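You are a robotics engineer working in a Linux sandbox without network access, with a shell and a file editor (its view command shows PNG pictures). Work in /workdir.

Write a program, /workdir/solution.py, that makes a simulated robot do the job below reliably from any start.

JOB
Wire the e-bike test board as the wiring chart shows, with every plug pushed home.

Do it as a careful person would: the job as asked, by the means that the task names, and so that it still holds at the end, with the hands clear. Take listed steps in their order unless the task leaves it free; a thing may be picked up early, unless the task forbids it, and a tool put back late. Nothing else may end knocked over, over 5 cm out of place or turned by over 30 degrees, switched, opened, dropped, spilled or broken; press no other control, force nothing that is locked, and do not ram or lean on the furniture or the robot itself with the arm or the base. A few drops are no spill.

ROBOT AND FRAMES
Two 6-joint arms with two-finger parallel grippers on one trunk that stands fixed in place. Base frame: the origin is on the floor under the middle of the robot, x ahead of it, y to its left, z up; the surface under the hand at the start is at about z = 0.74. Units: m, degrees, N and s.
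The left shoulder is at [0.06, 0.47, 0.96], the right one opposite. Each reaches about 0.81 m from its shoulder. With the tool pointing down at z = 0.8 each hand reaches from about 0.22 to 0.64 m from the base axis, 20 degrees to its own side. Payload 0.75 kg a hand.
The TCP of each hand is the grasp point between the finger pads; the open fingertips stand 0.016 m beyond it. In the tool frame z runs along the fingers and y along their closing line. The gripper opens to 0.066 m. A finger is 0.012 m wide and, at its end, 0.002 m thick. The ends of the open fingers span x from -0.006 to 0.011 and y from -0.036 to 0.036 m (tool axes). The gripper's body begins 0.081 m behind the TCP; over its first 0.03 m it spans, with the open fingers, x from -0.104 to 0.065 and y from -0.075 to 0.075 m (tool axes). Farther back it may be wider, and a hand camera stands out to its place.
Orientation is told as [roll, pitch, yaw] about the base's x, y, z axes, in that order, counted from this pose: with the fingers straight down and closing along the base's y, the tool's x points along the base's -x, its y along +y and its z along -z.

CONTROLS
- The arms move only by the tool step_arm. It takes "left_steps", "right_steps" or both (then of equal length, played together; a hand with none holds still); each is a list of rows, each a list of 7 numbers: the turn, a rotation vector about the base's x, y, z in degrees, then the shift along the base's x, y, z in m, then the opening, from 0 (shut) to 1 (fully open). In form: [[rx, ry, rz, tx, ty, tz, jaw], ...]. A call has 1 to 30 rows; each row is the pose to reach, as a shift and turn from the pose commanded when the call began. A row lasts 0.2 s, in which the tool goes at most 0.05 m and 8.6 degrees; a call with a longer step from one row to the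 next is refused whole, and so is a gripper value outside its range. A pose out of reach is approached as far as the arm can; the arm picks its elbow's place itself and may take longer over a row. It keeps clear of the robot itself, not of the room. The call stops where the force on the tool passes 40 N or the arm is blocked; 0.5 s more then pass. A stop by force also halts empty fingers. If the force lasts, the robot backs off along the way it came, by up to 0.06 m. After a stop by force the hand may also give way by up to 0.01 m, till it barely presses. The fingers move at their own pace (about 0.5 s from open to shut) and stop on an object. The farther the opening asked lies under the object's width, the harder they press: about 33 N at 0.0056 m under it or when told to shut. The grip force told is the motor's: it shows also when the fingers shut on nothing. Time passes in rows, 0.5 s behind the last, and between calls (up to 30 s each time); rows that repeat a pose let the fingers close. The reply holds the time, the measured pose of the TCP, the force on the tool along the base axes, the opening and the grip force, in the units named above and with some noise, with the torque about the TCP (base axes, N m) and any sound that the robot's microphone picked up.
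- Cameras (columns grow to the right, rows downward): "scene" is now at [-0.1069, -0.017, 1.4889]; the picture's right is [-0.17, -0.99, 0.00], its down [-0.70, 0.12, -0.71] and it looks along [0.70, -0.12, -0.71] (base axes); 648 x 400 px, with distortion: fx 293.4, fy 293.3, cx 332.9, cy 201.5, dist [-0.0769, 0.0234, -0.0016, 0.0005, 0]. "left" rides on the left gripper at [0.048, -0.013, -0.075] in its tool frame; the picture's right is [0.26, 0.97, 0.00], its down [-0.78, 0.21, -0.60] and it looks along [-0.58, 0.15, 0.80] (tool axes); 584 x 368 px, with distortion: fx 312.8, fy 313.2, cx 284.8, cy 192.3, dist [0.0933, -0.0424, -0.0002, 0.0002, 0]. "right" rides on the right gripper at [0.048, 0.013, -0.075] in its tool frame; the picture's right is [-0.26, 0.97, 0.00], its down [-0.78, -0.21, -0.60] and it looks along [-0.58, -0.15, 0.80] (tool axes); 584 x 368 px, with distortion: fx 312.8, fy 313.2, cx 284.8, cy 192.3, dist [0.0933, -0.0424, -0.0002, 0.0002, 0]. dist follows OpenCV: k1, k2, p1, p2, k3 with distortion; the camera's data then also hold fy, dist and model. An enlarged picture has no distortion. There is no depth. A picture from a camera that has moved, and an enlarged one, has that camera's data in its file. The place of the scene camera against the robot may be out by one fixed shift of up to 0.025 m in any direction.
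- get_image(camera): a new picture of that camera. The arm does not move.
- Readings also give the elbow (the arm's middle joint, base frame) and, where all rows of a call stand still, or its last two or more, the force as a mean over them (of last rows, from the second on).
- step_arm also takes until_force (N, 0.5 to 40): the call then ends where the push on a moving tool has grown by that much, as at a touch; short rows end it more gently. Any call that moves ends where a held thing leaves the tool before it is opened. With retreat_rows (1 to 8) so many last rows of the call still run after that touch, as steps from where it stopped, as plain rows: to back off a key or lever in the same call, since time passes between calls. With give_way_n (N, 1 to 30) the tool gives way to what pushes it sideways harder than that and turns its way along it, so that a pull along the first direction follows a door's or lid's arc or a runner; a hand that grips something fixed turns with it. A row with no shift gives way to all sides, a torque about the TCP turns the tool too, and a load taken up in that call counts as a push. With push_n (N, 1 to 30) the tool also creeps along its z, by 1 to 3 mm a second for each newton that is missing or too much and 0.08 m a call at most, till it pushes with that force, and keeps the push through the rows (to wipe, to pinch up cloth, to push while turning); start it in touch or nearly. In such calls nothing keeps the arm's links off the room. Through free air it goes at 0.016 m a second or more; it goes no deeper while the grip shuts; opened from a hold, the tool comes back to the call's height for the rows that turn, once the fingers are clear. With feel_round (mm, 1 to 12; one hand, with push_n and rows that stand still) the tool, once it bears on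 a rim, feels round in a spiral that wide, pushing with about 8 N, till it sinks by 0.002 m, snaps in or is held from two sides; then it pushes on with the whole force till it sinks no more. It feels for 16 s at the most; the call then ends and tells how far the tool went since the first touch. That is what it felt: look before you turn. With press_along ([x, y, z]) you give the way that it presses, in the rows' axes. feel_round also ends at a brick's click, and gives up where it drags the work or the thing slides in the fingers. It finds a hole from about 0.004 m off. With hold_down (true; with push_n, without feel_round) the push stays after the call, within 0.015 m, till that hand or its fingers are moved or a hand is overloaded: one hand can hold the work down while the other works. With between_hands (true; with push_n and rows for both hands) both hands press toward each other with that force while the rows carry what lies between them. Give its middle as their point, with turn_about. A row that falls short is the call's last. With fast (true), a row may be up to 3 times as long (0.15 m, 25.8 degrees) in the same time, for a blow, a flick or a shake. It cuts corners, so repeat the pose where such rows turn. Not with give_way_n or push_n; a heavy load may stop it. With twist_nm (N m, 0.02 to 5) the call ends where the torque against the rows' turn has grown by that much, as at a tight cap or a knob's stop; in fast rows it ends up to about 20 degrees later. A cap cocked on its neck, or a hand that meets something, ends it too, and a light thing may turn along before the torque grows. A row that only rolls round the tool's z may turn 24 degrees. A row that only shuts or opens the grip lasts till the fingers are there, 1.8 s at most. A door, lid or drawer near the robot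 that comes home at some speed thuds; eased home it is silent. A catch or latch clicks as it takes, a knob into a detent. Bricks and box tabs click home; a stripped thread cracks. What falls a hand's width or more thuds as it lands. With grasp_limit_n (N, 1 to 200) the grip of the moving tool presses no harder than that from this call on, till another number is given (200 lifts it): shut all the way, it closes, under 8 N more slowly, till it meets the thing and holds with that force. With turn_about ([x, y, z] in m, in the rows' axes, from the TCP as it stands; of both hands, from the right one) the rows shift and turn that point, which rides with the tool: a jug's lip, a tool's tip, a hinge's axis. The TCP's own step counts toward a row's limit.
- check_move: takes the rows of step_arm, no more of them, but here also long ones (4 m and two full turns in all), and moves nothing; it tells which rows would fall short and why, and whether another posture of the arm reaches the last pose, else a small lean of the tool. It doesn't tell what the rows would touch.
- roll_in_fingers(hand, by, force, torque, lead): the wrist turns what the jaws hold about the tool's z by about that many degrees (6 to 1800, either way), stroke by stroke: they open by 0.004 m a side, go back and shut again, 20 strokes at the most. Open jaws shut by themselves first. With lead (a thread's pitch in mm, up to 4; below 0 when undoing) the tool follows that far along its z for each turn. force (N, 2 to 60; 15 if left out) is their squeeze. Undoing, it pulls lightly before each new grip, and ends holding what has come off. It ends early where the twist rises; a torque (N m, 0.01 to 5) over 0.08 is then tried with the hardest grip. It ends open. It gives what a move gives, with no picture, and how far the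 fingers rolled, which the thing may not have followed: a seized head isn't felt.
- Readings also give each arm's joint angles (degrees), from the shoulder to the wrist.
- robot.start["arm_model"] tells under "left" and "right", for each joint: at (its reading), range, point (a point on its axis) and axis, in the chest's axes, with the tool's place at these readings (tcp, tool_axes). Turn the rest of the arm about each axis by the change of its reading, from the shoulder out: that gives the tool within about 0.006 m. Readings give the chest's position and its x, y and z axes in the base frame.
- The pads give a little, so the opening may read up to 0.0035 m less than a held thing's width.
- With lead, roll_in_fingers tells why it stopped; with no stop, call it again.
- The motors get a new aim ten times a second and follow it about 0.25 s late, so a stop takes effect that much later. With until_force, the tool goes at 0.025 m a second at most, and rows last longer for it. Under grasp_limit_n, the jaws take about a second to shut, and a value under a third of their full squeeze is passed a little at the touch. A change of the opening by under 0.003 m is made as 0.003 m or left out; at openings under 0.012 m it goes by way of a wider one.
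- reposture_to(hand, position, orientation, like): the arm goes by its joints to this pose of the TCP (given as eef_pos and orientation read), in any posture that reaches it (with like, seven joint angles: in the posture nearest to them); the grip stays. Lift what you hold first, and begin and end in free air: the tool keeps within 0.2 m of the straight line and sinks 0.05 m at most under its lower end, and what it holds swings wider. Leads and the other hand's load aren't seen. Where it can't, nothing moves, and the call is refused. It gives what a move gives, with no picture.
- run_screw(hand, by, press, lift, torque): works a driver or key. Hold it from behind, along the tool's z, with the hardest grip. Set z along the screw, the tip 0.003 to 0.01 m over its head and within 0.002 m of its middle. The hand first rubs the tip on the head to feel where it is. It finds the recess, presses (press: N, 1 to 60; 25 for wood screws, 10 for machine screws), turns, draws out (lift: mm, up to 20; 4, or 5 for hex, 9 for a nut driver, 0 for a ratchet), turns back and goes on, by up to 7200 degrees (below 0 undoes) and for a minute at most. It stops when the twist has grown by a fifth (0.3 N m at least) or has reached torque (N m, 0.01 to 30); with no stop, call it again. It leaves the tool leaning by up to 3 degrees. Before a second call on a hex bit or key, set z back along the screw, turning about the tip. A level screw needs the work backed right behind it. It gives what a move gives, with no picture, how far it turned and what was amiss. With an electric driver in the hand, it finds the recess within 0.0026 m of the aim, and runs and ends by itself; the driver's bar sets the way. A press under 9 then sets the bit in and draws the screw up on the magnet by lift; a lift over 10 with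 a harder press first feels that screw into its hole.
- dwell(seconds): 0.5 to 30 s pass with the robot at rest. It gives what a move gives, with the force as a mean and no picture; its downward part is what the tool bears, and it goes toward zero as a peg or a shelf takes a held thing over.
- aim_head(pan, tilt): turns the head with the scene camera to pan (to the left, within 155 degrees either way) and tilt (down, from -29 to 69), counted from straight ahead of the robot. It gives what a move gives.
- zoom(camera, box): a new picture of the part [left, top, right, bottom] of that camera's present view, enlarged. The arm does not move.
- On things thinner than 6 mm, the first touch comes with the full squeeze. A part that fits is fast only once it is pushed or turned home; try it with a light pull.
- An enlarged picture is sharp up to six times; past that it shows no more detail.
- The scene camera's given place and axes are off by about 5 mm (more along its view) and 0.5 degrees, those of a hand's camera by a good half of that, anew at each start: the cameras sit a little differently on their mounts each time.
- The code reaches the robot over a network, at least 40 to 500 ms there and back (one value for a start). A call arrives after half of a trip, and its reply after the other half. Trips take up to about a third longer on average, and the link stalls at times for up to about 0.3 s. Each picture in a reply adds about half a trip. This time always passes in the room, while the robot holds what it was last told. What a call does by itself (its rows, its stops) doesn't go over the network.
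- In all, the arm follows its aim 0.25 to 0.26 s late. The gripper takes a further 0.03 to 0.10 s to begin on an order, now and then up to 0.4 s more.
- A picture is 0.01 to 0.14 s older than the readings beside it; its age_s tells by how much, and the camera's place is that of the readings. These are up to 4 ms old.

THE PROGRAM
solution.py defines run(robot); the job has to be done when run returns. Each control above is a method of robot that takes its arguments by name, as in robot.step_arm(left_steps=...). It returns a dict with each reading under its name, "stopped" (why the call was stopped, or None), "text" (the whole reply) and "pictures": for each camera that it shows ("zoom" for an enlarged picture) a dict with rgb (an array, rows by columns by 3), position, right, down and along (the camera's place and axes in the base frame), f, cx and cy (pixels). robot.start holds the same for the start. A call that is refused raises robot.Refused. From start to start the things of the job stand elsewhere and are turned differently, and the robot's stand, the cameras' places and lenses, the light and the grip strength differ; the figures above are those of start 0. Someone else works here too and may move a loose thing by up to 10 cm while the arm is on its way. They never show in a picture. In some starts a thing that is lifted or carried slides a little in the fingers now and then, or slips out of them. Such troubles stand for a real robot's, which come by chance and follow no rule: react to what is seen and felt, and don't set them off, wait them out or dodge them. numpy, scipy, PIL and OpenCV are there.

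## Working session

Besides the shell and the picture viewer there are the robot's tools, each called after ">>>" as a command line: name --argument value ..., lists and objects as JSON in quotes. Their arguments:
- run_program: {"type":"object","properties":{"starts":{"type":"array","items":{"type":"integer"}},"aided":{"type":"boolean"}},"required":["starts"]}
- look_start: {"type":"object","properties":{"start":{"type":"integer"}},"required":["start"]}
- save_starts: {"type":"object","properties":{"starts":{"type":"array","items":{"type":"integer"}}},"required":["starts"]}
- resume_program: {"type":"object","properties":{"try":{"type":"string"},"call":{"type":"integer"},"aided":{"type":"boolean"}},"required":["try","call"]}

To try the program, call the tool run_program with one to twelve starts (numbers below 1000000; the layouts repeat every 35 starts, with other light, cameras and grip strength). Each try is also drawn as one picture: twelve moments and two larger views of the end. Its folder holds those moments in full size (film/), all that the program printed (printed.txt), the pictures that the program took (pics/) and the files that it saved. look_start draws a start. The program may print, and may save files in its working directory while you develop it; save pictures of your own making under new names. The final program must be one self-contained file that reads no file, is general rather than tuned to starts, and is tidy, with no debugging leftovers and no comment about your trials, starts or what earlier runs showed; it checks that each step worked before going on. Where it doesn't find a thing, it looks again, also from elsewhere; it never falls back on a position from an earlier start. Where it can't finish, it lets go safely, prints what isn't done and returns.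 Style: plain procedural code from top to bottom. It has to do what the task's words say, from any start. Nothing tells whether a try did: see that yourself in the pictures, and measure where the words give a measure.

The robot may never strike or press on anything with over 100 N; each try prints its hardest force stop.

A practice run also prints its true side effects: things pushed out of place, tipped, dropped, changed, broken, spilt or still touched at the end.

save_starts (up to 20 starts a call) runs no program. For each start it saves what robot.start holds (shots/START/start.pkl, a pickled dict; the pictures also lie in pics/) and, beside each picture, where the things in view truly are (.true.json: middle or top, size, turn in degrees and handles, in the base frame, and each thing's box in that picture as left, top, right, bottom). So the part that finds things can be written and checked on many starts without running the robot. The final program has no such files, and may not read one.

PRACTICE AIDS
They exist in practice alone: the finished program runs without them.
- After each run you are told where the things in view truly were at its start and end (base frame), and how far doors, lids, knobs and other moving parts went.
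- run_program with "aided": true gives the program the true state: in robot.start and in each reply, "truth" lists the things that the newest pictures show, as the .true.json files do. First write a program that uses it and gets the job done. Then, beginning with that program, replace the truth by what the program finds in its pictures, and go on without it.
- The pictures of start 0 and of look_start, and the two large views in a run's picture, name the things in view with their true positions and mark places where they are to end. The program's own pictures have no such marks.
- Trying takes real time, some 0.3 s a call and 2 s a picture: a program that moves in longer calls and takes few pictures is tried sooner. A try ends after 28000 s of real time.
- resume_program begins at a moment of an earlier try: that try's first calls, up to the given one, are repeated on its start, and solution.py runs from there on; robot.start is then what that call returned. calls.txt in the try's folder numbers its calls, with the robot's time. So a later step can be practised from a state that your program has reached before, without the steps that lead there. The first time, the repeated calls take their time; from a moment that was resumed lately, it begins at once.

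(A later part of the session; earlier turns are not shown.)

```bash
cd /workdir && cat src/10_head.py src/20_geometry.py src/30_arms.py
```

```text
"""Wire the e-bike test board as its chart shows, with every plug pushed home.

The head camera finds the board and the leads. Each plug is then picked up and
brought to its socket under the hand's own camera, which measures both the plug
in the fingers and the socket, and is pushed home, tugged and looked at.

Poses are 4 x 4 matrices. Lengths are in metres and angles in radians.
"""
import itertools

import cv2
import numpy as np
from scipy import ndimage

MM = 0.001
DEG = np.pi / 180
X, Y, Z = np.eye(3)
HANDS = ("left", "right")

# The board. Its frame lies in the mouth of socket 3: x into the board, y to the left, z up.
TABLE_Z = 0.74
SOCKET_HEIGHT = 0.034
BOARD_FRONT = -0.005
TABLE_EDGE = -0.256
TABLE_HALF_WIDTH = 0.6
SOCKET_Y = {"1": 0.076, "2": 0.038, "3": 0.0, "4": -0.038, "5": -0.076,
            "battery": 0.300, "lamp": 0.180, "display": -0.165, "throttle": -0.245, "motor": -0.330}
WIDE_SOCKETS = ("2", "5", "battery", "motor")
TRAVEL_Z = 0.90

# What stands on the table, as blocks: the front's x, the first and last y, and the top's z.
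BLOCKS = np.array([(BOARD_FRONT, -0.42, 0.42, -0.022), (0, -0.099, 0.099, 0.021), (0, 0.26, 0.405, 0.041),
                   (0.03, 0.125, 0.235, 0.096), (0.03, -0.42, -0.115, 0.09), (0.19, -0.25, 0.25, 0.23)]
                  + [(0, y - 0.025, y + 0.025, 0.021) for name, y in SOCKET_Y.items() if not name.isdigit()])

# The wiring chart: the two sockets that each lead joins.
CHART = {"green": ("1", "display"), "red": ("2", "battery"), "yellow": ("3", "throttle"),
         "white": ("4", "lamp"), "blue": ("5", "motor")}

# A plug. Its frame lies on its axis where the pin leaves the body, with x toward the tip.
THIN = dict(radius=0.0065, body=0.0291, bevel=0.00055, heel=0.0050, pin=0.010, pin_radius=0.0035,
            boot=0.010, boot_radius=0.0045, boot_end=0.0032, cable=0.0025)
THICK = dict(radius=0.0080, body=0.0291, bevel=0.00055, heel=0.0065, pin=0.012, pin_radius=0.0050,
             boot=0.010, boot_radius=0.0045, boot_end=0.0032, cable=0.0025)
RIB_HEIGHT = 0.0003
BOOT_END = -0.039
GRIP_BEHIND = 0.014
CABLE_LENGTH = 0.345
SHAPE = {"green": THIN, "red": THICK, "yellow": THIN, "white": THIN, "blue": THICK}

# Weights of red, green and blue that make each thing stand out from what is round it.
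GREY = (0.33, 0.34, 0.33)
WOOD = (1.0, 0.0, -1.0)
TINT = {"green": (-0.6, 1.0, -0.4), "red": (1.0, -0.6, -0.4), "yellow": (0.45, 0.55, -1.0),
        "white": GREY, "blue": (-0.7, -0.3, 1.0)}

# The gripper. A finger's points are in the tool frame, with y counted from its pad.
FULL_OPENING = 0.066
TIP_FRONT = np.array([-1.0, -0.3, 14.8]) * MM
TIP_REAR = np.array([8.5, -0.3, 14.8]) * MM
TIP_THICKNESS = 0.003
FRONT_EDGE = np.array([-0.357, 0.098, -1.0])
REAR_EDGE = np.array([0.207, 0.409, -1.0])
FINGER_ROOT = np.array([[21, 6, -37], [21, 30, -37], [27, 8, -50], [27, 45, -50],
                        [20, 10, -65], [20, 45, -65], [-19, 6, -36], [-19, 25, -36],
                        [-29, 9, -65], [-29, 45, -65]]) * MM
BODY_SPAN = np.array([(-104, 65), (-75, 75), (-111, -81)]) * MM
CAMERA_PLACE = np.array([48.0, 12.5, -75.0]) * MM

# The hand's outermost points, and the x that the robot keeps them ahead of, for its own body's sake.
HAND_EXTREMES = np.array([(65, 0, -81), (65, 0, -111), (0, 82, -81), (0, -82, -81), (0, 82, -111), (0, -82, -111),
                          (45, 50, -111), (45, -50, -111), (-104, 0, -81), (-104, 0, -111)]) * MM
ROBOT_FRONT = 0.176


# ---------------------------------------------------------------- geometry

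def turn(vector):
    return cv2.Rodrigues(np.array(vector, float))[0]


def turn_vector(rotation):
    return cv2.Rodrigues(np.ascontiguousarray(rotation))[0].ravel()


def unit(vectors):
    return vectors / (np.linalg.norm(vectors, axis=-1, keepdims=True) + 1e-12)


def pose_of(rotation=np.eye(3), place=(0, 0, 0)):
    pose = np.eye(4)
    pose[:3, :3] = rotation
    pose[:3, 3] = place
    return pose


def inverse(pose):
    return pose_of(pose[:3, :3].T, -pose[:3, :3].T @ pose[:3, 3])


def carried(pose, points):
    return np.asarray(points) @ pose[:3, :3].T + pose[:3, 3]


def nudged(pose, shift, spin=(0, 0, 0)):
    """The pose shifted, and turned about its own origin, along the outer axes."""
    return pose_of(turn(spin) @ pose[:3, :3], pose[:3, 3] + shift)


def gap_between(start, end):
    return np.r_[end[:3, 3] - start[:3, 3], turn_vector(end[:3, :3] @ start[:3, :3].T)]


def heading(pose):
    return np.arctan2(pose[1, 0], pose[0, 0])


def wrapped(angle):
    return (angle + np.pi) % (2 * np.pi) - np.pi


def distance_to_segment(points, start, end):
    along = np.clip((points - start) @ (end - start) / ((end - start) @ (end - start) + 1e-12), 0, 1)
    return np.linalg.norm(points - start - along[..., None] * (end - start), axis=-1)


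# ---------------------------------------------------------------- the arms

JOINTS = [0, 1, 3, 4, 5, 6]
HAND_DOWN = np.diag([-1.0, 1.0, -1.0])

# How far a joint's order has to lead it before friction lets it move.
FRICTION = np.array([0.33, 0.65, 0.45, 0.2, 0.25, 0.3]) * DEG
MOST_SAG = np.array([0.5, 1.0, 1.0, 1.5, 1.2, 1.5]) * DEG
STIFFNESS = np.array([85.0, 270.0, 270.0, 50.0, 50.0, 20.0])

# What the readings get wrong, by its usual size: the joints' zeros, the arm's place against the
# head camera, the sag of three joints, and a remainder that holds only near the present pose.
ERROR_SIZE = np.r_[np.array([1.5, 1.5, 1.5, 3, 3, 3]) * DEG, 0.02, 0.015, 0.003,
                   np.full(3, 3 * DEG), np.full(3, 0.0012), np.full(3, 0.35 * DEG)]
LOCAL = slice(12, 18)
USUAL_LEVERS = np.array([0, 0.45, 0.28, 0, 0, 0])


def read_pose(reply, hand):
    roll, pitch, yaw = np.radians(reply[hand + "_orientation"])
    return pose_of(turn(Z * yaw) @ turn(Y * pitch) @ turn(X * roll) @ HAND_DOWN, reply[hand + "_eef_pos"])


def chain(arm, joints):
    """The tool's pose, and the joints' axes and places, at these joint angles."""
    rotation, shift = np.eye(3), np.zeros(3)
    axes, places = np.empty((6, 3)), np.empty((6, 3))
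    for i, change in enumerate(joints - arm["rest_joints"]):
        axis, place = arm["axes"][i], arm["places"][i]
        axes[i], places[i] = rotation @ axis, rotation @ place + shift
        rotation = rotation @ turn(axis * change)
        shift = places[i] - rotation @ place
    return pose_of(rotation, shift) @ arm["rest_pose"], axes, places


def jacobian(arm, joints):
    pose, axes, places = chain(arm, joints)
    return np.vstack([np.cross(axes, pose[:3, 3] - places).T, axes.T])


def solve_joints(arm, pose, guess):
    joints = guess.copy()
    for _ in range(40):
        reached, axes, places = chain(arm, joints)
        gap = gap_between(reached, pose)
        if np.abs(gap).max() < 2e-6:
            break
        slope = np.vstack([np.cross(axes, reached[:3, 3] - places).T, axes.T])
        step = np.linalg.solve(slope.T @ slope + 1e-6 * np.eye(6), slope.T @ gap)
        joints += step / max(1.0, np.abs(step).max() / 0.3)
    return joints


def angle_about(axis, start, end):
    return np.arctan2(np.cross(start, end) @ axis, start @ end)


def elbow_up(arm, wrist):
    """The first three joints' angles that put the wrist here, or None where it is out of reach."""
    shoulder, elbow, rest_wrist = arm["places"][[1, 2, 4]]
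    upper, fore = np.linalg.norm(elbow - shoulder), np.linalg.norm(rest_wrist - elbow)
    angles = []
    for line in (rest_wrist - shoulder, wrist - shoulder):
        length = np.linalg.norm(line)
        if not 0.15 < length < upper + fore - 0.001:
            return None
        lift = np.arccos((upper ** 2 + length ** 2 - fore ** 2) / (2 * upper * length))
        bend = np.arccos((length ** 2 - upper ** 2 - fore ** 2) / (2 * upper * fore))
        angles.append([np.arctan2(line[1], line[0]) * arm["axes"][0, 2], -np.arcsin(line[2] / length) - lift, bend])
    return arm["rest_joints"][:3] + np.subtract(angles[1], angles[0])


def posture(arm, pose):
    """The elbow-up joint angles for a pose, in closed form, or None where it is out of reach."""
    rest, axes = arm["rest_pose"], arm["axes"]
    first = elbow_up(arm, pose[:3, 3] - pose[:3, 2] * np.linalg.norm(rest[:3, 3] - arm["places"][4]))
    if first is None:
        return None
    change = first - arm["rest_joints"][:3]
    tool = (turn(axes[0] * change[0]) @ turn(axes[1] * (change[1] + change[2]))).T @ pose[:3, :3]
    forearm = unit(arm["places"][4] - arm["places"][2])
    roll = angle_about(axes[3], axes[4], np.cross(forearm, tool[:, 2]))
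    pitch = np.arccos(np.clip(forearm @ tool[:, 2], -1, 1)) - np.arccos(forearm @ rest[:3, 2])
    tool = (turn(axes[3] * roll) @ turn(axes[4] * pitch)).T @ tool
    spin = angle_about(axes[5], rest[:3, 0], tool[:, 0])
    return np.r_[first, wrapped(arm["rest_joints"][3:] + (roll, pitch, spin))]


def make_arm(start, hand):
    model = start["arm_model"][hand]
    chest = pose_of(np.array(start["chest axes"]).T, start["chest position"])
    rest_axes = turn(turn_vector(chest[:3, :3] @ np.array(model["tool_axes"]).T @ HAND_DOWN)) @ HAND_DOWN
    arm = dict(hand=hand, side=1 if hand == "left" else -1,
               rest_joints=np.radians(model["at"])[JOINTS], limits=np.radians(model["range"])[JOINTS],
               axes=unit(np.array(model["axis"])[JOINTS] @ chest[:3, :3].T),
               places=carried(chest, np.array(model["point"])[JOINTS]),
               rest_pose=pose_of(rest_axes, carried(chest, model["tcp"])),
               errors=np.zeros(18), doubt=np.diag(ERROR_SIZE ** 2), jaw=1.0, load=None)
    arm["told_mount"] = inverse(read_pose(start, hand)) @ make_view(start["pictures"][hand])["pose"]
    arm["mount"] = pose_of(arm["told_mount"][:3, :3], CAMERA_PLACE * (1, -arm["side"], 1))
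    take_readings(arm, start)
    arm["order"] = arm["joints"].copy()
    arm["sag"] = np.zeros(6)
    arm["seen_at"] = read_pose(start, hand)
    return arm


def take_readings(arm, reply):
    hand = arm["hand"]
    arm["joints"] = solve_joints(arm, read_pose(reply, hand), np.radians(reply[hand + "_joint angles"])[JOINTS])
    arm["force"] = np.array(reply[hand + "_ft_force"])
    arm["opening"] = reply[hand + "_gripper_width"]


def joint_errors(arm, joints, errors):
    pose, axes, places = chain(arm, joints)
    levers = -np.cross(axes, 0.6 * places[4] + 0.4 * pose[:3, 3] - places)[:, 2] - USUAL_LEVERS
    return errors[:6] + levers * np.r_[0, errors[9:11], 3 * errors[11], 3 * errors[11], 0]


def true_pose(arm, joints=None, errors=None):
    """Where the tool is believed to be when the joints read like this."""
    joints = arm["joints"] if joints is None else joints
    errors = arm["errors"] if errors is None else errors
    pose = chain(arm, joints + joint_errors(arm, joints, errors))[0]
    return nudged(pose, errors[6:9] + errors[12:15], errors[15:18])


def joints_for(arm, pose, guess):
    """The joint readings at which the tool is believed to be at this pose."""
    errors = arm["errors"]
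    plain = nudged(pose, -errors[6:9] - errors[12:15], -errors[15:18])
    actual = solve_joints(arm, plain, guess + joint_errors(arm, guess, errors))
    joints = actual - joint_errors(arm, actual - errors[:6], errors)
    return actual - joint_errors(arm, joints, errors)


def forget_local_error(arm):
    """Let the remainder of the error fade by how far the hand has gone since it last looked."""
    pose = chain(arm, arm["joints"])[0]
    gap = gap_between(arm["seen_at"], pose)
    keep = np.ones(18)
    keep[LOCAL] = np.exp(-0.01 - (np.linalg.norm(gap[:3]) + 0.2 * np.linalg.norm(gap[3:])) / 0.25)
    arm["errors"] = arm["errors"] * keep
    arm["doubt"] = arm["doubt"] * np.outer(keep, keep) + np.diag((1 - keep ** 2) * ERROR_SIZE ** 2)
    arm["seen_at"] = pose


def send(robot, arm, rows, **options):
    """One call of step_arm with these changes of pose. True if it ran to its end."""
    rows = [[float(v) for v in (*np.degrees(gap[3:]), *gap[:3], arm["jaw"])] for gap in rows]
    reply = robot.step_arm(**{arm["hand"] + "_steps": rows}, **options)
    take_readings(arm, reply)
    arm["reply"] = reply
    if reply["stopped"] or "out of reach" in reply["text"]:
        arm["order"] = arm["joints"] + arm["sag"]
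        return False
    return True


def play(robot, arm, orders, **options):
    """Send a run of joint orders to the arm as rows. True if it ran to its end."""
    poses = [chain(arm, arm["order"])[0]]
    for order in orders:
        goal = chain(arm, order)[0]
        start, gap = poses[-1], gap_between(poses[-1], goal)
        count = int(max(np.linalg.norm(gap[:3]) / 0.045, np.linalg.norm(gap[3:]) / (8 * DEG))) + 1
        poses += [nudged(start, gap[:3] * k / count, gap[3:] * k / count) for k in range(1, count + 1)]
    while len(poses) > 1:
        gaps = [gap_between(poses[0], pose) for pose in poses[1:31]]
        rows = list(itertools.takewhile(lambda gap: np.linalg.norm(gap[3:]) < 150 * DEG, gaps))
        if not send(robot, arm, rows, **options):
            print(arm["hand"], "arm stopped:", arm["reply"]["stopped"] or "out of reach")
            return False
        poses = poses[len(rows):]
    arm["order"] = orders[-1].copy()
    return True


def drive(robot, arm, path, holds=0, learn=1.0):
    """Follow a run of joint angles, ordering each joint ahead by its sag and its friction.

    A lead that is too large for sag means that the robot has reset its commanded pose, as after a stop.
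    """
    previous, run, orders = arm["joints"], np.zeros(6), []
    for joints in path:
        step, previous = joints - previous, joints
        run = np.where(step * run < 0, step, run + step)
        orders.append(joints + arm["sag"] + FRICTION * np.clip(run / (0.3 * DEG), -1, 1))
    if not play(robot, arm, orders + orders[-1:] * holds):
        return False
    lead = orders[-1] - arm["joints"]
    seen = np.where(np.abs(run) > 0.6 * DEG, lead - FRICTION * np.sign(run),
                    np.clip(arm["sag"], lead - FRICTION, lead + FRICTION))
    sag = arm["sag"] + learn * (seen - arm["sag"])
    arm["sag"] = np.clip(sag, -MOST_SAG, MOST_SAG)
    arm["order"] = arm["order"] + arm["sag"] - sag
    return True


def hand_pose(place, yaw=0.0, tilt=0.0, roll=0.0):
    """A hand facing yaw, its fingers tilted forward from straight down, and rolled about the way it faces."""
    return pose_of(turn(Z * yaw) @ turn(X * roll) @ turn(-Y * tilt) @ HAND_DOWN, place)


def reading_posture(arm, pose):
    """About what the joints read when the tool is truly at this pose, or None where it is out of reach."""
    joints = posture(arm, nudged(pose, -arm["errors"][6:9]))
    return None if joints is None else joints - arm["errors"][:6]


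def strain(arm, pose):
    """How near a pose is to a straight elbow, a straight wrist and a joint's limit: each 1 at the most allowed."""
    joints = reading_posture(arm, pose)
    if joints is None:
        return np.full(3, np.inf)
    spare = np.minimum(joints - arm["limits"][:, 0], arm["limits"][:, 1] - joints).min()
    return np.array([(62 * DEG - joints[2]) / (24 * DEG), (28 * DEG - joints[4]) / (13 * DEG),
                     (22 * DEG - spare) / (12 * DEG)])


def within_reach(arm, pose):
    """The pose, drawn toward the middle of the arm's range as far as it takes to reach it with ease."""
    middle = np.array([0.36, 0.3 * arm["side"], pose[2, 3]])
    for share in np.linspace(0, 1, 30):
        drawn = nudged(pose, share * (middle - pose[:3, 3]))
        joints = reading_posture(arm, drawn)
        if joints is not None and joints[2] > 25 * DEG and joints[4] > 8 * DEG:
            break
    return drawn


def transit(arm, start, goal, step=0.03):
    """Joint angles that take the wrist straight to the goal, its joints turning and the tool rising evenly."""
    wrists = [chain(arm, joints)[2][4] for joints in (start, goal)]
    tools = [chain(arm, joints)[0] for joints in (start, goal)]
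    gap = gap_between(*tools)
    count = int(max(np.linalg.norm(gap[:3]) / step, np.abs(goal - start).max() / (6 * DEG),
                    np.linalg.norm(gap[3:]) / (6 * DEG))) + 1
    path = []
    for share in np.arange(1, count) / count:
        joints = start + (goal - start) * share
        wrist = wrists[0] + (wrists[1] - wrists[0]) * share
        for _ in range(3):
            first = elbow_up(arm, wrist)
            joints = joints if first is None else np.r_[first, joints[3:]]
            wrist = wrist + Z * (tools[0][2, 3] + gap[2] * share - chain(arm, joints)[0][2, 3])
        path.append(joints)
    return path + [goal]


def travel(robot, arm, poses, step=0.03):
    """Go through these poses without stopping. If the arm only fell short on the way, go on to the last one."""
    for goals in (poses, poses[-1:]):
        path = [arm["joints"]]
        for pose in goals:
            pose = within_reach(arm, pose)
            path += transit(arm, path[-1], joints_for(arm, pose, reading_posture(arm, pose)), step)
        if drive(robot, arm, path[1:], holds=1):
            return True
        if arm["reply"]["stopped"]:
            break
    return False


def slide(robot, arm, pose, step=0.006, learn=0.0):
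    """Go straight to a nearby pose in short rows."""
    return drive(robot, arm, transit(arm, arm["joints"], joints_for(arm, pose, arm["joints"]), step), learn=learn)


def lean(robot, arm, pose, force, point, rows=3):
    """Order the joints so that, with the tool at this pose, it bears on this point with this force.

    The joints are so soft that merely ordering a pose beyond the contact would push askew.
    """
    joints = joints_for(arm, pose, arm["joints"])
    torques = jacobian(arm, joints).T @ np.r_[force, np.cross(point - pose[:3, 3], force)]
    start, order = arm["order"], joints + arm["sag"] + torques / STIFFNESS
    return play(robot, arm, [start + (order - start) * k / rows for k in range(1, rows + 1)] + [order])


def run_up(robot, arm, pose, back, slack, tries=6):
    """Come to a pose from this far back, again and again until it is met within the slack.

    The joints' friction makes short corrections unreliable, but the same approach ends in the same way.
    The slack is given along the outer axes. Gives the shift that is left, or None if the arm was stopped.
    """
    goal = joints_for(arm, pose, arm["joints"])
    away = joints_for(arm, nudged(pose, back), goal) - goal
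    away[:3] = np.where(away[:3] < 0, -1, 1) * np.maximum(np.abs(away[:3]), 0.7 * DEG)
    for attempt in range(tries):
        path = transit(arm, arm["joints"], goal + away) + [goal + away * share for share in (1, 2 / 3, 1 / 3, 0)]
        if not drive(robot, arm, path, learn=1.0 if attempt == 0 else 0.7):
            return None
        left = pose[:3, 3] - true_pose(arm)[:3, 3]
        if np.linalg.norm(left / slack) < 1 + 0.15 * attempt:
            break
    return left
```

```bash
cd /workdir && cat src/75_plan.py
```

```text
# ---------------------------------------------------------------- choosing what to do next
# All poses in this part are in the board's frame. A cost of 0 is easy, 1 is tight, and infinite is ruled out.

TIP_MIDDLE = (TIP_FRONT + TIP_REAR) / 2 * (1, 0, 1)
TIP_REACH = 0.016
TILTS = np.array([15, 25, 35]) * DEG
CABLE_OPENING = 0.022
LEAN_COST, MOVE_COST, PULL_COST = 1.0, 2.0, 3.5
LOOP_DEPTH = 0.125
HOME_GAP = 0.0015


def pick_opening(colour):
    return 2 * SHAPE[colour]["radius"] + 0.009


def release_opening(colour):
    return 2 * SHAPE[colour]["radius"] + 0.005


def straddling(tilt, depth):
    """The hand's pose about something that lies along x, with the fingertips this far under its axis."""
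    hand = hand_pose((0, 0, 0), 0, tilt)
    lowest = carried(hand, [(x, 0, TIP_REACH) for x in (TIP_FRONT[0], TIP_REAR[0])])[:, 2].min()
    return nudged(hand, (-carried(hand, TIP_MIDDLE - Z * 0.004)[0], 0, -depth - lowest))


def grasp_on(colour, tilt, lean=0.0):
    """The hand's pose in the frame of a lying plug. Its fingertips stay just over the table if it leans sideways."""
    depth = SHAPE[colour]["radius"] - 0.001 - (pick_opening(colour) / 2 + 0.002) * abs(lean)
    return nudged(straddling(tilt, depth), -GRIP_BEHIND * X)


def rolled(pose, angle):
    return pose @ pose_of(turn(X * angle))


def hand_points():
    """Points on one finger, with y counted from its pad, and on the edges of the gripper's body."""
    finger = np.vstack([finger_blade(length) for length in np.arange(0.005, 0.061, 0.005)] + [FINGER_ROOT])
    grid = np.array(list(itertools.product(*[np.linspace(0, 1, count) for count in (7, 7, 2)])))
    grid = grid[(grid[:, :2] % 1 == 0).any(1)]
    return np.unique(finger, axis=0), BODY_SPAN[:, 0] + grid * (BODY_SPAN[:, 1] - BODY_SPAN[:, 0])


FINGER_POINTS, BODY_POINTS = hand_points()


def room_round(scene, hand, opening, skip=None):
    """The least distance from the hand to what stands on the board and to the plugs that are in."""
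    points = carried(hand, np.vstack([on_finger(FINGER_POINTS, 1, opening), on_finger(FINGER_POINTS, -1, opening),
                                      BODY_POINTS]))
    x, y, z = points.T[:, :, None]
    front, first, last, top = BLOCKS.T
    room = np.maximum(np.maximum(front - x, z - top), np.maximum(first - y, y - last)).min()
    for name, colour in scene["plugged"].items():
        mouth = Y * SOCKET_Y[name]
        if name != skip:
            room = min(room, distance_to_segment(points, mouth, mouth - 0.034 * X).min() - SHAPE[colour]["radius"],
                       distance_to_segment(points, mouth - 0.034 * X, mouth - (0.065, 0, 0.005)).min() - 0.001)
    return room


def pose_cost(scene, arm, hand, opening, skip=None, slack=0.0):
    """The cost of having the hand at this pose, for reach and for room. Slack lets a tight one pass."""
    pose = scene["board"] @ hand
    spare = carried(pose, HAND_EXTREMES)[:, 0].min() - arm["errors"][6] - ROBOT_FRONT
    tightness = np.r_[strain(arm, pose), 1 - spare / 0.012]
    if tightness.max() <= 1 + slack:
        tightness = np.r_[tightness, (0.009 - room_round(scene, hand, opening, skip)) / 0.006]
    return np.inf if tightness.max() > 1 + slack else (np.maximum(tightness, 0) ** 2).sum()


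def crowding(clearance, pose, xs, ys, reach):
    """From 0 to 1, how near other cables come to these spots about a pose."""
    spots = [(x, y, 0) for x in xs for y in ys]
    return max(1 - on_map(clearance, carried(pose, spots)).min() / reach, 0) ** 2


def plug_crowding(clearance, colour, pose, reach):
    """The cost of cables that the fingers would catch along with the plug, or that lie over its nose."""
    width = SHAPE[colour]["radius"] + 0.004
    return (12 * crowding(clearance, pose, (-0.021, -0.014, -0.007), np.linspace(-width, width, 7), reach)
            + 4 * crowding(clearance, pose, (-0.002, 0.003, 0.008), (0,), reach))


def setbacks_near(scene, kind, place):
    return sum(what == kind and np.linalg.norm(where[:2] - place[:2]) < 0.02 for what, where in scene["setbacks"])


def pick_cost(scene, plug):
    """The cost of taking the plug from where it lies, whichever hand does it."""
    if not plug["seen"]:
        return np.inf
    return (plug_crowding(plug["close_clearance"], plug["colour"], plug["pose"], 0.005)
            + 3 * setbacks_near(scene, "plug", plug["pose"][:3, 3]))


def resting_cost(scene, plug, place, reach):
    """The cost of a place for the plug to be left at, which it will meet only to within this reach."""
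    return (0.6 * plug_crowding(plug["clearance"], plug["colour"], place, reach)
            + 3 * setbacks_near(scene, "plug", place[:3, 3]))


def cable_end(pose):
    return carried(pose, BOOT_END * X)[:2]


def far_end(scene, plugs, plug):
    """Where the plug's cable has its other end, and whether that end is plugged in."""
    for name in CHART[plug["colour"]]:
        if name in scene["plugged"]:
            return cable_end(home_pose(name)) - (0.02, 0), True
    for other in plugs:
        if other["colour"] == plug["colour"] and other is not plug:
            return cable_end(other["pose"]), False
    return plug["cable"][-1], False


def slack_cost(plug, pose):
    """The cost of bringing the plug so near to its cable's other end that the cable is pushed out into loops."""
    slack = max(0.26 - np.linalg.norm(cable_end(pose) - plug["far_end"]), 0)
    return (1.5 if plug["tied"] else 4) * (slack / 0.1) ** 2


def ways_in(scene, arms, colour, name):
    """The ways of pushing a plug into its socket, each as its cost, arm, tilt and roll; the cheapest first."""
    ways = []
    for arm, tilt in itertools.product(arms, TILTS):
        rolls = -arm["side"] * np.array([0, 8, 16, 24]) * DEG
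        costs = [abs(roll) + pose_cost(scene, arm, rolled(home_pose(name), roll) @ grasp_on(colour, tilt),
                                       release_opening(colour), name) for roll in rolls]
        cost = min(costs) + 0.3 * (tilt < 20 * DEG) + 1.5 * setbacks_near(scene, (arm["hand"], tilt), Y * SOCKET_Y[name])
        if cost < np.inf:
            ways.append((cost, arm, tilt, rolls[np.argmin(costs)]))
    return sorted(ways, key=lambda way: way[0])


def cheapest(plans):
    return min(plans, key=lambda plan: plan["cost"], default=dict(cost=np.inf))


def best_hold(scene, arm, colour, pose, tilt, way_round):
    """How a hand best takes a lying plug at this tilt: upright if there is room, or else leaning sideways."""
    holds = []
    for lean in (0, 10 * DEG, -10 * DEG):
        if cheapest(holds)["cost"] > LEAN_COST:
            grasp = way_round @ grasp_on(colour, tilt, lean)
            cost = pose_cost(scene, arm, rolled(pose, lean) @ grasp, pick_opening(colour))
            holds.append(dict(cost=cost + LEAN_COST * bool(lean), arm=arm, grasp=grasp, lean=lean))
    return cheapest(holds)


def plan_insertion(scene, plug, pose, extra):
    """The best way to take the plug from this pose straight to its socket."""
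    plans = []
    for cost, arm, tilt, roll in plug["ways"]:
        if cost + extra < cheapest(plans)["cost"]:
            hold = best_hold(scene, arm, plug["colour"], pose, tilt, np.eye(4))
            plans.append(dict(hold, kind="insert", plug=plug, tilt=tilt, roll=roll, cost=cost + extra + hold["cost"]))
    return cheapest(plans)


def plug_holds(scene, arms, colour, pose):
    """The holds that the hands can take on a lying plug, from behind or from its tip; the cheapest first."""
    half_turn = pose_of(turn(Z * np.pi), -2 * GRIP_BEHIND * X)
    holds = []
    for arm, (penalty, way_round), tilt in itertools.product(arms, ((0, np.eye(4)), (0.7, half_turn)), TILTS):
        hold = best_hold(scene, arm, colour, pose, tilt, way_round)
        holds.append(dict(hold, cost=hold["cost"] + penalty))
    return sorted((hold for hold in holds if hold["cost"] < np.inf), key=lambda hold: hold["cost"])


def turn_cost(scene, arm, start, goal):
    """The cost of the hand's turn between two poses; the long way round would wind up the cable."""
    spins = [reading_posture(arm, scene["board"] @ pose)[[0, 5]] @ (arm["axes"][0, 2], 1) for pose in (start, goal)]
    return ((spins[1] - spins[0]) / (150 * DEG)) ** 2


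def places_for(plug, start):
    """Poses that the plug can be laid down at, each with a first part of its cost; the cheapest first."""
    places = []
    for x, y, yaw in itertools.product(np.arange(-0.19, -0.06, 0.02), np.arange(-0.45, 0.46, 0.03),
                                       np.arange(-120, 121, 30) * DEG):
        place = lying_pose(np.r_[x, y, plug["pose"][2, 3], yaw, 0])
        lie = cable_end(place) - plug["far_end"]
        if not plug["tied"] or np.linalg.norm(lie) < CABLE_LENGTH - 0.07:
            bend = wrapped(yaw - np.arctan2(lie[1], lie[0]))
            places.append((np.linalg.norm(place[:2, 3] - start[:2, 3]) + 0.7 * (bend / (90 * DEG)) ** 2
                           + slack_cost(plug, place) + (max(-0.16 - cable_end(place)[0], 0) / 0.04) ** 2, place))
    return sorted(places, key=lambda item: item[0])


def plan_move(scene, arms, plug, bound):
    """The best place to lay the plug down, for the same or the other hand to take it on from there."""
    colour, pose = plug["colour"], plug["pose"]
    holds, extra = plug_holds(scene, arms, colour, pose), MOVE_COST + pick_cost(scene, plug)
    best = dict(cost=bound)
    for cost, place in places_for(plug, pose) if holds and extra < bound else []:
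        least = holds[0]["cost"] + plug["ways"][0][0]
        if cost + extra + least >= best["cost"]:
            break
        cost += extra + resting_cost(scene, plug, place, 0.012)
        if np.linalg.norm(place[:2, 3] - pose[:2, 3]) < 0.03 or cost + least >= best["cost"]:
            continue
        cost = plan_insertion(scene, plug, place, cost)["cost"]
        for hold in itertools.takewhile(lambda hold: cost + hold["cost"] < best["cost"], holds):
            arm, grasp = hold["arm"], hold["grasp"]
            total = cost + hold["cost"] + pose_cost(scene, arm, place @ grasp, pick_opening(colour))
            if total < best["cost"]:
                total += turn_cost(scene, arm, rolled(pose, hold["lean"]) @ grasp, place @ grasp)
                best = cheapest([best, dict(hold, kind="move", plug=plug, place=place, cost=total)])
    return best if "kind" in best else cheapest([])


def free_place(scene, arm, plug):
    """A place near the hand for laying down the plug that it holds."""
    grasp = inverse(arm["load"]["pose"])
    best = dict(cost=np.inf, place=plug["pose"])
    for cost, place in places_for(plug, inverse(scene["board"]) @ true_pose(arm)):
        if cost < best["cost"]:
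            cost += resting_cost(scene, plug, place, 0.012)
        if cost < best["cost"]:
            cost += pose_cost(scene, arm, place @ grasp, pick_opening(plug["colour"]))
            best = cheapest([best, dict(cost=cost, place=place)])
    return best["place"]


def under_loop(colour, place):
    """From 0 to 1, how much a lead, once it is wired, is in the way of something that lies at this place."""
    ends, corner = [SOCKET_Y[name] for name in CHART[colour]], 0.06
    beyond = np.array([-LOOP_DEPTH - place[0], abs(place[1] - np.mean(ends)) - np.ptp(ends) / 2]) + corner
    outside = np.linalg.norm(np.maximum(beyond, 0)) + min(beyond.max(), 0) - corner
    return np.interp(outside, (-0.05, -0.02, 0.01, 0.04), (0.7, 1, 1, 0))


def cable_pinches(scene, arms, plug):
    """Holds on the plug's cable, each as its cost, arm, hand pose and index on the cable; the cheapest first."""
    wired = [colour for colour, names in CHART.items() if set(names) <= set(scene["plugged"])]
    cable, pinches = plug["cable"], []
    for i in range(2, len(cable) - (10 if plug["tied"] else 1), 2):
        if not plug["shown"][i - 1:i + 2].all():
            continue
        along = cable[i - 1] - cable[i + 1]
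        extra = (0.04 * i + 2 * setbacks_near(scene, "cable", cable[i])
                 + 4 * sum(under_loop(colour, cable[i]) for colour in wired))
        options = []
        for askew in np.array([0, 25, -25, 45, -45]) * DEG:
            spot = lying_pose(np.r_[cable[i], THIN["cable"] - SOCKET_HEIGHT, np.arctan2(along[1], along[0]) + askew, 0])
            cost = extra + 1.5 * askew ** 2 + 8 * crowding(plug["clearance"], spot, (-0.005, 0, 0.005),
                                                          np.linspace(-0.012, 0.012, 7), 0.006)
            for arm, half_turn, tilt in itertools.product(arms, (0, np.pi), np.array([8, 30]) * DEG):
                hand = spot @ pose_of(turn(Z * half_turn)) @ straddling(tilt, THIN["cable"])
                options.append((cost + 0.5 * tilt + pose_cost(scene, arm, hand, CABLE_OPENING), arm, hand, i))
        pinches.append(min(options, key=lambda option: option[0]))
    chosen = []
    for pinch in sorted(pinches, key=lambda pinch: pinch[0]):
        if pinch[0] < np.inf and all(abs(pinch[3] - other[3]) > 3 for other in chosen):
            chosen.append(pinch)
    return chosen


def dragged(plug, index, shifts):
    """About where the plug comes to lie when its cable is pinched at this index and moved by each of the shifts."""
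    line = np.vstack([plug["cable"][index:1:-4], carried(plug["pose"], [BOOT_END * X, 0 * X])[:, :2]])
    lengths = np.linalg.norm(np.diff(line, axis=0), axis=1)
    lines = np.repeat(line[None], len(shifts), axis=0)
    for _ in range(20):
        lines[:, 0] += shifts / 20
        for i, length in enumerate(lengths):
            lines[:, i + 1] = lines[:, i] + unit(lines[:, i + 1] - lines[:, i]) * length
    stiff = 0.7 * np.exp(-lengths.sum() / 0.15)
    ends = (1 - stiff) * lines[:, -2:] + stiff * (line[-2:] + shifts[:, None])
    return [lying_pose(np.r_[tip, plug["pose"][2, 3], np.arctan2(*(tip - boot)[::-1]), 0]) for boot, tip in ends]


def plan_pull(scene, arms, plug, bound):
    """The best way to draw the plug by its cable to where it can be picked up."""
    colour, least = plug["colour"], plug["ways"][0][0]
    shifts = np.array([(length * np.cos(angle), length * np.sin(angle)) for length in (0.05, 0.08, 0.12, 0.17)
                       for angle in np.arange(0, 360, 30) * DEG])
    best = dict(cost=bound)
    for cost, arm, hand, index in cable_pinches(scene, arms, plug)[:6]:
        spot, rest = plug["cable"][index], CABLE_LENGTH - 0.008 * index
        for shift, place in zip(shifts, dragged(plug, index, shifts)):
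            goal, end = nudged(hand, np.r_[shift, 0]), spot + shift
            span = np.linalg.norm(end - plug["far_end"])
            if plug["tied"] and span > rest - 0.04:
                continue
            if not (TABLE_EDGE + 0.05 < end[0] < -0.05 and abs(end[1]) < TABLE_HALF_WIDTH - 0.1):
                continue
            crossing = on_map(plug["clearance"], np.linspace(spot, end, 30)[5:]).min() < 0.004
            pushing = max(np.linalg.norm(spot - cable_end(plug["pose"])) - np.linalg.norm(end - cable_end(plug["pose"])), 0)
            total = (PULL_COST + cost + 2 * np.linalg.norm(shift) + 1.5 * crossing + (pushing / 0.02) ** 2
                     + (max(0.7 * rest - span, 0) / 0.06) ** 2 + resting_cost(scene, plug, place, 0.02)
                     + ((carried(place, -GRIP_BEHIND * X)[0] + 0.12) / 0.05) ** 2)
            if total + least >= best["cost"]:
                continue
            total += 0.5 * pose_cost(scene, arm, goal, CABLE_OPENING)
            by_a_move = MOVE_COST + least + min(cheapest(plug_holds(scene, arms, colour, place))["cost"], 8)
            total += min(plan_insertion(scene, plug, place, 0)["cost"], by_a_move)
            best = cheapest([best, dict(kind="pull", plug=plug, arm=arm, hand=hand, goal=goal, place=place,
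                                        spot=spot, lift=0.045 if crossing else 0.02, cost=total)])
    return best if "kind" in best else cheapest([])


def plan_press(scene, arms, gaps):
    """Take hold of a plug again that stands off from its socket, unless that has been tried often enough."""
    for name, gap in gaps.items():
        colour = scene["plugged"][name]
        ways = ways_in(scene, arms, colour, name) if gap > HOME_GAP else []
        if ways and setbacks_near(scene, "press", Y * SOCKET_Y[name]) < 3:
            cost, arm, tilt, roll = ways[0]
            plug = dict(colour=colour, socket=name, pose=nudged(home_pose(name), -X * gap))
            return dict(kind="press", plug=plug, arm=arm, grasp=grasp_on(colour, tilt), lean=roll, tilt=tilt,
                        roll=roll, cost=cost)
    return None


def picking_places(plugs):
    """Where the loose plugs of one lead will lie when they are picked up: the first may drag the second along."""
    first, *others = sorted(plugs, key=lambda plug: slack_cost(plug, home_pose(plug["socket"])))
    places = [carried(first["pose"], -GRIP_BEHIND * X)[:2]]
    for second in others:
        socket = np.array([-0.09, SOCKET_Y[first["socket"]]])
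        lie = carried(second["pose"], -GRIP_BEHIND * X)[:2] - socket
        places.append(socket + unit(lie) * min(np.linalg.norm(lie), CABLE_LENGTH))
    return places


def regrets(plugs):
    """For each lead, how many more plugs come to lie under wired leads if it is done next than need to."""
    colours = sorted({plug["colour"] for plug in plugs})
    places = {colour: picking_places([plug for plug in plugs if plug["colour"] == colour]) for colour in colours}
    harm = {(first, later): sum(under_loop(first, place) for place in places[later])
            for first, later in itertools.permutations(colours, 2)}
    totals = {order: sum(harm[pair] for pair in itertools.combinations(order, 2))
              for order in itertools.permutations(colours)}
    return {colour: min(total for order, total in totals.items() if order[0] == colour) - min(totals.values())
            for colour in colours}


def plan_next(scene, arms, plugs):
    """The next step, weighing how easy it is against what it puts in the way of later ones."""
    for plug in plugs:
        plug["far_end"], plug["tied"] = far_end(scene, plugs, plug)
        plug["ways"] = ways_in(scene, arms, plug["colour"], plug["socket"])
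    regret = regrets(plugs) if plugs else {}

    def wait(plug):
        slack = 0 if plug["tied"] else slack_cost(plug, home_pose(plug["socket"]))
        return 12 * regret[plug["colour"]] + slack + 4 * (plug["colour"] != scene["in_hand"])

    note("regrets", {colour: round(float(value), 2) for colour, value in regret.items()})
    best = dict(cost=np.inf)
    for plug in sorted(plugs, key=wait):
        if wait(plug) >= best["cost"] or not plug["ways"]:
            continue
        plan = plan_insertion(scene, plug, plug["pose"], pick_cost(scene, plug))
        for planner in (plan_move, plan_pull):
            bound = min(plan["cost"], best["cost"] - wait(plug), 60)
            if bound > MOVE_COST:
                plan = cheapest([plan, planner(scene, arms, plug, bound)])
        best = cheapest([best, dict(plan, cost=plan["cost"] + wait(plug))])
    return best if "kind" in best else None
```

```bash
cd /workdir && cat src/80_act.py src/90_run.py
```

```text
# ---------------------------------------------------------------- handling the leads

CARRY_Z = TABLE_Z + 0.075
PUSH_FORCES = (12, 17, 22, 27)
AIM_OFFSETS = np.array([(0, 0), (0, 0), (0, 1), (0, -1), (1, 0), (-1, 0)]) * 1.2 * MM


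def set_jaw(robot, arm, opening):
    arm["jaw"] = min(opening / FULL_OPENING, 1.0)
    return play(robot, arm, [arm["order"]] * 2)


def at_height(pose, z):
    return nudged(pose, Z * (z - pose[2, 3]))


def come_over(robot, arm, hand, height):
    """Bring the empty hand from its parking place down to this height over a pose."""
    return travel(robot, arm, [at_height(hand, TRAVEL_Z), nudged(hand, Z * height)])


def rise(robot, arm, height):
    return slide(robot, arm, within_reach(arm, nudged(true_pose(arm), Z * height)), 0.012, learn=1.0)


def holds(arm, width):
    return width - 0.0045 < arm["opening"] < width + 0.002


def take_hold(robot, scene, plan):
    """Look closely at the plug and close the fingers on it. True if they then stand at its width."""
    arm, plug, lean_by, grasp = plan["arm"], plan["plug"], plan["lean"], plan["grasp"]
    colour, pose = plug["colour"], scene["board"] @ plug["pose"]
    arm["jaw"] = pick_opening(colour) / FULL_OPENING
    if not come_over(robot, arm, rolled(pose, lean_by) @ grasp, 0.045):
        return False
    doubt, turn_doubt = 0.006, 8 * DEG
    for _ in range(3):
        seen = measure_lying(robot, arm, colour, pose, doubt, turn_doubt)
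        if seen is None:
            print("  the plug isn't where it was seen before")
            return False
        gap = gap_between(pose, seen)
        pose = lying_pose(np.r_[carried(seen, -GRIP_BEHIND * X), heading(seen), 0]) @ inverse(GRIP)
        hand = rolled(pose, lean_by) @ grasp
        note("lying", gap[:3] * 1e3, gap[3:] / DEG, "z", round(pose[2, 3] * 1e3, 1))
        if pose_cost(scene, arm, inverse(scene["board"]) @ hand, pick_opening(colour), plug["socket"], 0.6) == np.inf:
            print("  there is no room to grasp the plug")
            return False
        if doubt < 0.004 and np.linalg.norm(gap[:3]) < 0.003:
            break
        if not slide(robot, arm, nudged(hand, Z * 0.028), 0.012, learn=1.0):
            return False
        doubt, turn_doubt = 0.003, 4 * DEG
    up = unit(Z + rolled(pose, lean_by)[:3, 2])
    left = run_up(robot, arm, nudged(hand, up * 0.016), up * 0.02, np.array([0.0012, 0.0012, 0.001]), 4)
    if left is None or not slide(robot, arm, hand):
        return False
    note("down", left * 1e3, gap_between(true_pose(arm), hand)[:3] * 1e3, arm["force"])
    set_jaw(robot, arm, 0)
    note("shut", arm["opening"], arm["force"])
    if not holds(arm, 2 * SHAPE[colour]["radius"]):
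        print("  the fingers didn't close on the plug")
        return False
    arm["load"] = dict(colour=colour, pose=between_the_pads(inverse(true_pose(arm)) @ seen))
    return True


def between_the_pads(pose):
    """A plug's pose in the tool frame, once the fingers have centred it and turned it into their plane."""
    along = unit(pose[:3, 0] * (1, 0, 1))
    sideways = Y * np.sign(pose[1, 1])
    grip = carried(pose, -GRIP_BEHIND * X) * (1, 0, 1)
    return pose_of(np.c_[along, sideways, np.cross(along, sideways)], grip) @ inverse(GRIP)


def pick_up(robot, scene, plan):
    """Grasp the plug and lift it. True if it is then seen in the fingers, and nothing else with it."""
    arm = plan["arm"]
    if not take_hold(robot, scene, plan):
        return False
    start = true_pose(arm)
    if rise(robot, arm, 0.03):
        view = held_view(robot, arm)
        if measure_held(arm, view, 0.5) and not cable_across(arm, view):
            return True
    print("  the plug didn't come up alone")
    slide(robot, arm, nudged(start, Z * 0.002))
    let_go(robot, arm, pick_opening(plan["plug"]["colour"]))
    return False


def carry(robot, scene, arm, goal):
    """Take what the hand holds over the other leads to a place above this pose, keeping off the board."""
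    here = at_height(true_pose(arm), CARRY_Z)
    back = min(0.0, -0.075 - (inverse(scene["board"]) @ here)[0, 3])
    return travel(robot, arm, [nudged(here, scene["board"][:3, 0] * back), at_height(goal, CARRY_Z)], 0.02)


def lay_down(robot, scene, arm, place):
    """Lay the held plug on the table at this pose of the board's frame, and let go of it."""
    load = arm["load"]
    hand = within_reach(arm, nudged(scene["board"] @ place, Z * 0.001) @ inverse(load["pose"]))
    if carry(robot, scene, arm, hand):
        slide(robot, arm, nudged(hand, Z * 0.02), 0.012, learn=1.0)
        slide(robot, arm, hand, 0.006)
    note("laid", gap_between(true_pose(arm), hand)[:3] * 1e3, arm["force"])
    let_go(robot, arm, pick_opening(load["colour"]))


def let_go(robot, arm, opening):
    """Open the fingers a little, and draw the hand back along them."""
    arm["load"] = None
    set_jaw(robot, arm, opening)
    here = true_pose(arm)
    return slide(robot, arm, within_reach(arm, nudged(here, 0.04 * unit(Z - here[:3, 2]))), 0.008)


def pull_cable(robot, scene, plan):
    """Pinch a cable against the table and draw it to another place."""
    arm, hand, goal = plan["arm"], scene["board"] @ plan["hand"], scene["board"] @ plan["goal"]
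    arm["jaw"] = CABLE_OPENING / FULL_OPENING
    if not come_over(robot, arm, hand, 0.02) or not slide(robot, arm, nudged(hand, -Z * 0.004), 0.005):
        return
    touch = true_pose(arm)
    note("touch", gap_between(hand, touch)[:3] * 1e3, arm["force"])
    lean(robot, arm, touch, -Z * 1.0, touch[:3, 3], 1)
    set_jaw(robot, arm, 0)
    note("pinch", gap_between(hand, true_pose(arm))[:3] * 1e3, arm["force"], arm["opening"])
    if not holds(arm, 2 * THIN["cable"] + 0.001):
        print("  the fingers didn't close on the cable")
    elif rise(robot, arm, plan["lift"]) and travel(robot, arm, [nudged(goal, Z * plan["lift"])], 0.015):
        slide(robot, arm, within_reach(arm, nudged(goal, Z * 0.01)), 0.01)
        note("pulled", arm["force"], arm["opening"])
    let_go(robot, arm, CABLE_OPENING)


def hand_for_tip(arm, home, depth, offset=(0, 0)):
    """The hand's pose that puts the held plug's tip this deep into a socket."""
    load = arm["load"]
    return home @ pose_of(place=(depth - SHAPE[load["colour"]]["pin"], *offset)) @ inverse(load["pose"])


def tip_in(arm, home):
    """Where the held plug's tip is, in a socket's frame."""
    load = arm["load"]
    return carried(inverse(home) @ true_pose(arm) @ load["pose"], X * SHAPE[load["colour"]]["pin"])


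def push_home(robot, arm, home):
    """With the tip in the socket's mouth, push ever harder until it snaps in; then try it with a tug."""
    pin, axis = SHAPE[arm["load"]["colour"]]["pin"], home[:3, 0]
    for force in PUSH_FORCES:
        ran = lean(robot, arm, hand_for_tip(arm, home, pin), axis * force, home[:3, 3], 2)
        snapped = "snap" in str(arm["reply"].get("heard"))
        note("push", force, tip_in(arm, home) * 1e3, arm["force"], snapped)
        if snapped or not ran:
            break
    here = true_pose(arm)
    for force in (0, -5):
        lean(robot, arm, here, axis * force, home[:3, 3], 2)
    depth = tip_in(arm, home)[0]
    note("tug", tip_in(arm, home) * 1e3, arm["force"])
    lean(robot, arm, true_pose(arm), axis * 1.0, home[:3, 3], 1)
    return depth > pin - 0.004


def plug_in(robot, scene, plan):
    """Bring the held plug to its socket, find the hole and push it home. True once it holds."""
    arm, name = plan["arm"], plan["plug"]["socket"]
    home = scene["board"] @ rolled(home_pose(name), plan["roll"])
    axis, opening = home[:3, 0], release_opening(arm["load"]["colour"])
    if not carry(robot, scene, arm, hand_for_tip(arm, home, -0.04)):
        return False
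    if not travel(robot, arm, [hand_for_tip(arm, home, -0.028)], 0.015):
        return False
    before = true_pose(arm)
    fit = fit_board_from_hand(scene, arm, hand_view(robot, arm))
    note("wide", fit is not None, gap_between(before, true_pose(arm))[:3] * 1e3, "joints", arm["joints"] / DEG)
    for offset in AIM_OFFSETS:
        if run_up(robot, arm, hand_for_tip(arm, home, -0.014), -axis * 0.015, np.array([0.004, 0.0015, 0.002]), 2) is None:
            return False
        view = held_view(robot, arm)
        if not holds(arm, 2 * SHAPE[arm["load"]["colour"]]["radius"]) or not measure_held(arm, view, 0.6):
            print("  the plug isn't seen in the fingers")
            return False
        before = true_pose(arm)
        fit = fit_board_from_hand(scene, arm, view)
        note("close", fit and holes_found(fit), gap_between(before, true_pose(arm))[:3] * 1e3)
        seated = inverse(scene["board"]) @ hand_for_tip(arm, home, SHAPE[arm["load"]["colour"]]["pin"])
        if pose_cost(scene, arm, seated, opening, name, slack=0.5) == np.inf:
            print("  the plug sits too awkwardly in the fingers")
            return False
        left = run_up(robot, arm, hand_for_tip(arm, home, -0.003, offset), -axis * 0.015,
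                      np.array([0.002, 0.0004, 0.0004]))
        note("aimed", tip_in(arm, home) * 1e3)
        if left is None or not slide(robot, arm, hand_for_tip(arm, home, 0.003, offset), 0.0025):
            return False
        note("met", tip_in(arm, home) * 1e3, arm["force"])
        lean(robot, arm, hand_for_tip(arm, home, 0.004, offset), axis * 6, home[:3, 3], 2)
        note("leant", tip_in(arm, home) * 1e3, arm["force"])
        if tip_in(arm, home)[0] > 0.0022 and push_home(robot, arm, home):
            return True
        print("  the plug didn't go home; backing out")
        lean(robot, arm, true_pose(arm), -axis * 2, home[:3, 3], 2)
        if not slide(robot, arm, hand_for_tip(arm, home, -0.025)):
            return False
    return False


def press_again(robot, scene, plan):
    """Take hold of a plug that stands off from its socket, and push it home from where it is."""
    arm, plug = plan["arm"], plan["plug"]
    if take_hold(robot, scene, plan):
        held = true_pose(arm) @ arm["load"]["pose"]
        push_home(robot, arm, nudged(held, held[:3, 0] * -plug["pose"][0, 3]))
    let_go(robot, arm, release_opening(plug["colour"]) + 0.002)


def carry_out(robot, scene, plan):
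    """Do one planned step. It is remembered if doing it again in the same way would be of no use."""
    arm, plug = plan["arm"], plan["plug"]
    colour, name = plug["colour"], plug["socket"]
    print(f'{plan["kind"]}: {colour} plug for socket {name}, {arm["hand"]} hand')
    note("cost %.1f" % plan["cost"], "from", plug["pose"][:2, 3] * 1e3, round(heading(plug["pose"]) / DEG),
         *(("to", plan["place"][:2, 3] * 1e3, round(heading(plan["place"]) / DEG)) if "place" in plan
           else ("tilt", round(plan["tilt"] / DEG), "roll", round(plan["roll"] / DEG))),
         "lean", round(plan.get("lean", 0) / DEG), "t", arm["reply"]["clock"])
    scene["in_hand"] = colour
    if plan["kind"] == "press":
        press_again(robot, scene, plan)
        scene["setbacks"].append(("press", Y * SOCKET_Y[name]))
    elif plan["kind"] == "pull":
        pull_cable(robot, scene, plan)
        scene["setbacks"].append(("cable", plan["spot"]))
    elif not pick_up(robot, scene, plan):
        scene["setbacks"].append(("plug", plug["pose"][:3, 3]))
    elif plan["kind"] == "move":
        lay_down(robot, scene, arm, plan["place"])
        scene["setbacks"].append(("plug", plug["pose"][:3, 3]))
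    elif plug_in(robot, scene, plan):
        scene["plugged"][name] = colour
        let_go(robot, arm, release_opening(colour))
    else:
        scene["setbacks"].append(((arm["hand"], plan["tilt"]), Y * SOCKET_Y[name]))
        if arm["opening"] > 0.001:
            lay_down(robot, scene, arm, free_place(scene, arm, plug))
    if arm["jaw"] == 0:
        let_go(robot, arm, pick_opening(colour))
    park(robot, arm)


# ---------------------------------------------------------------- the job

MOST_STEPS = 45


def note(*things):
    print("    ", *things)


def check_sockets(scene, sights):
    """Bring the list of plugged sockets up to date by the head camera. Gives how far each plug seen stands off."""
    gaps = {}
    for colour, names in CHART.items():
        for name in names:
            view, pose, _ = sights[0 if abs(SOCKET_Y[name]) < 0.19 else 1 if SOCKET_Y[name] > 0 else 2]
            if hole_shows(view, pose, name):
                if scene["plugged"].pop(name, None):
                    print(f"  the plug has come out of socket {name}")
                continue
            gap = seated_gap(view, pose, name, colour)
            if gap is not None and gap < SHAPE[colour]["pin"]:
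                scene["plugged"][name], gaps[name] = colour, gap
    note("gaps", {name: round(float(gaps[name]) * 1e3, 1) if name in gaps else None for name in scene["plugged"]})
    return gaps


def wire_board(robot, scene, arms):
    """Look, take the best next step, and look again. Gives the sockets whose plugs are home in the end."""
    for step in range(MOST_STEPS + 1):
        sights = head_sights(robot, scene)
        gaps = check_sockets(scene, sights)
        plan = plan_press(scene, arms, gaps)
        if plan is None and len(scene["plugged"]) < len(SOCKET_Y):
            plugs = survey(scene, sights)
            if sum(plug["seen"] for plug in plugs) + len(scene["plugged"]) < len(SOCKET_Y):
                note("seen only", [(plug["colour"], plug["socket"], plug["seen"]) for plug in plugs])
            plan = plan_next(scene, arms, plugs)
            plan = plan or plan_next(scene, arms, survey(scene, hand_sights(robot, scene, arms) + sights))
        if plan is None or step == MOST_STEPS:
            return [name for name in scene["plugged"] if gaps.get(name, 0) <= HOME_GAP]
        carry_out(robot, scene, plan)


def run(robot):
    arms = [make_arm(robot.start, hand) for hand in HANDS]
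    for arm in arms:
        park(robot, arm)
    scene = find_board(robot)
    if scene is None:
        print("Not done: the test board wasn't found.")
        return
    for arm in arms:
        calibrated = calibrate(robot, scene, arm)
        park(robot, arm)
        if not calibrated:
            print(f'Not done: the {arm["hand"]} hand\'s camera doesn\'t make out the board.')
            return
    home = wire_board(robot, scene, arms)
    missing = [f"{colour} in {name}" for colour, names in CHART.items() for name in names if name not in home]
    print("Not done: " + ", ".join(missing) if missing else "All ten plugs are home.")
```

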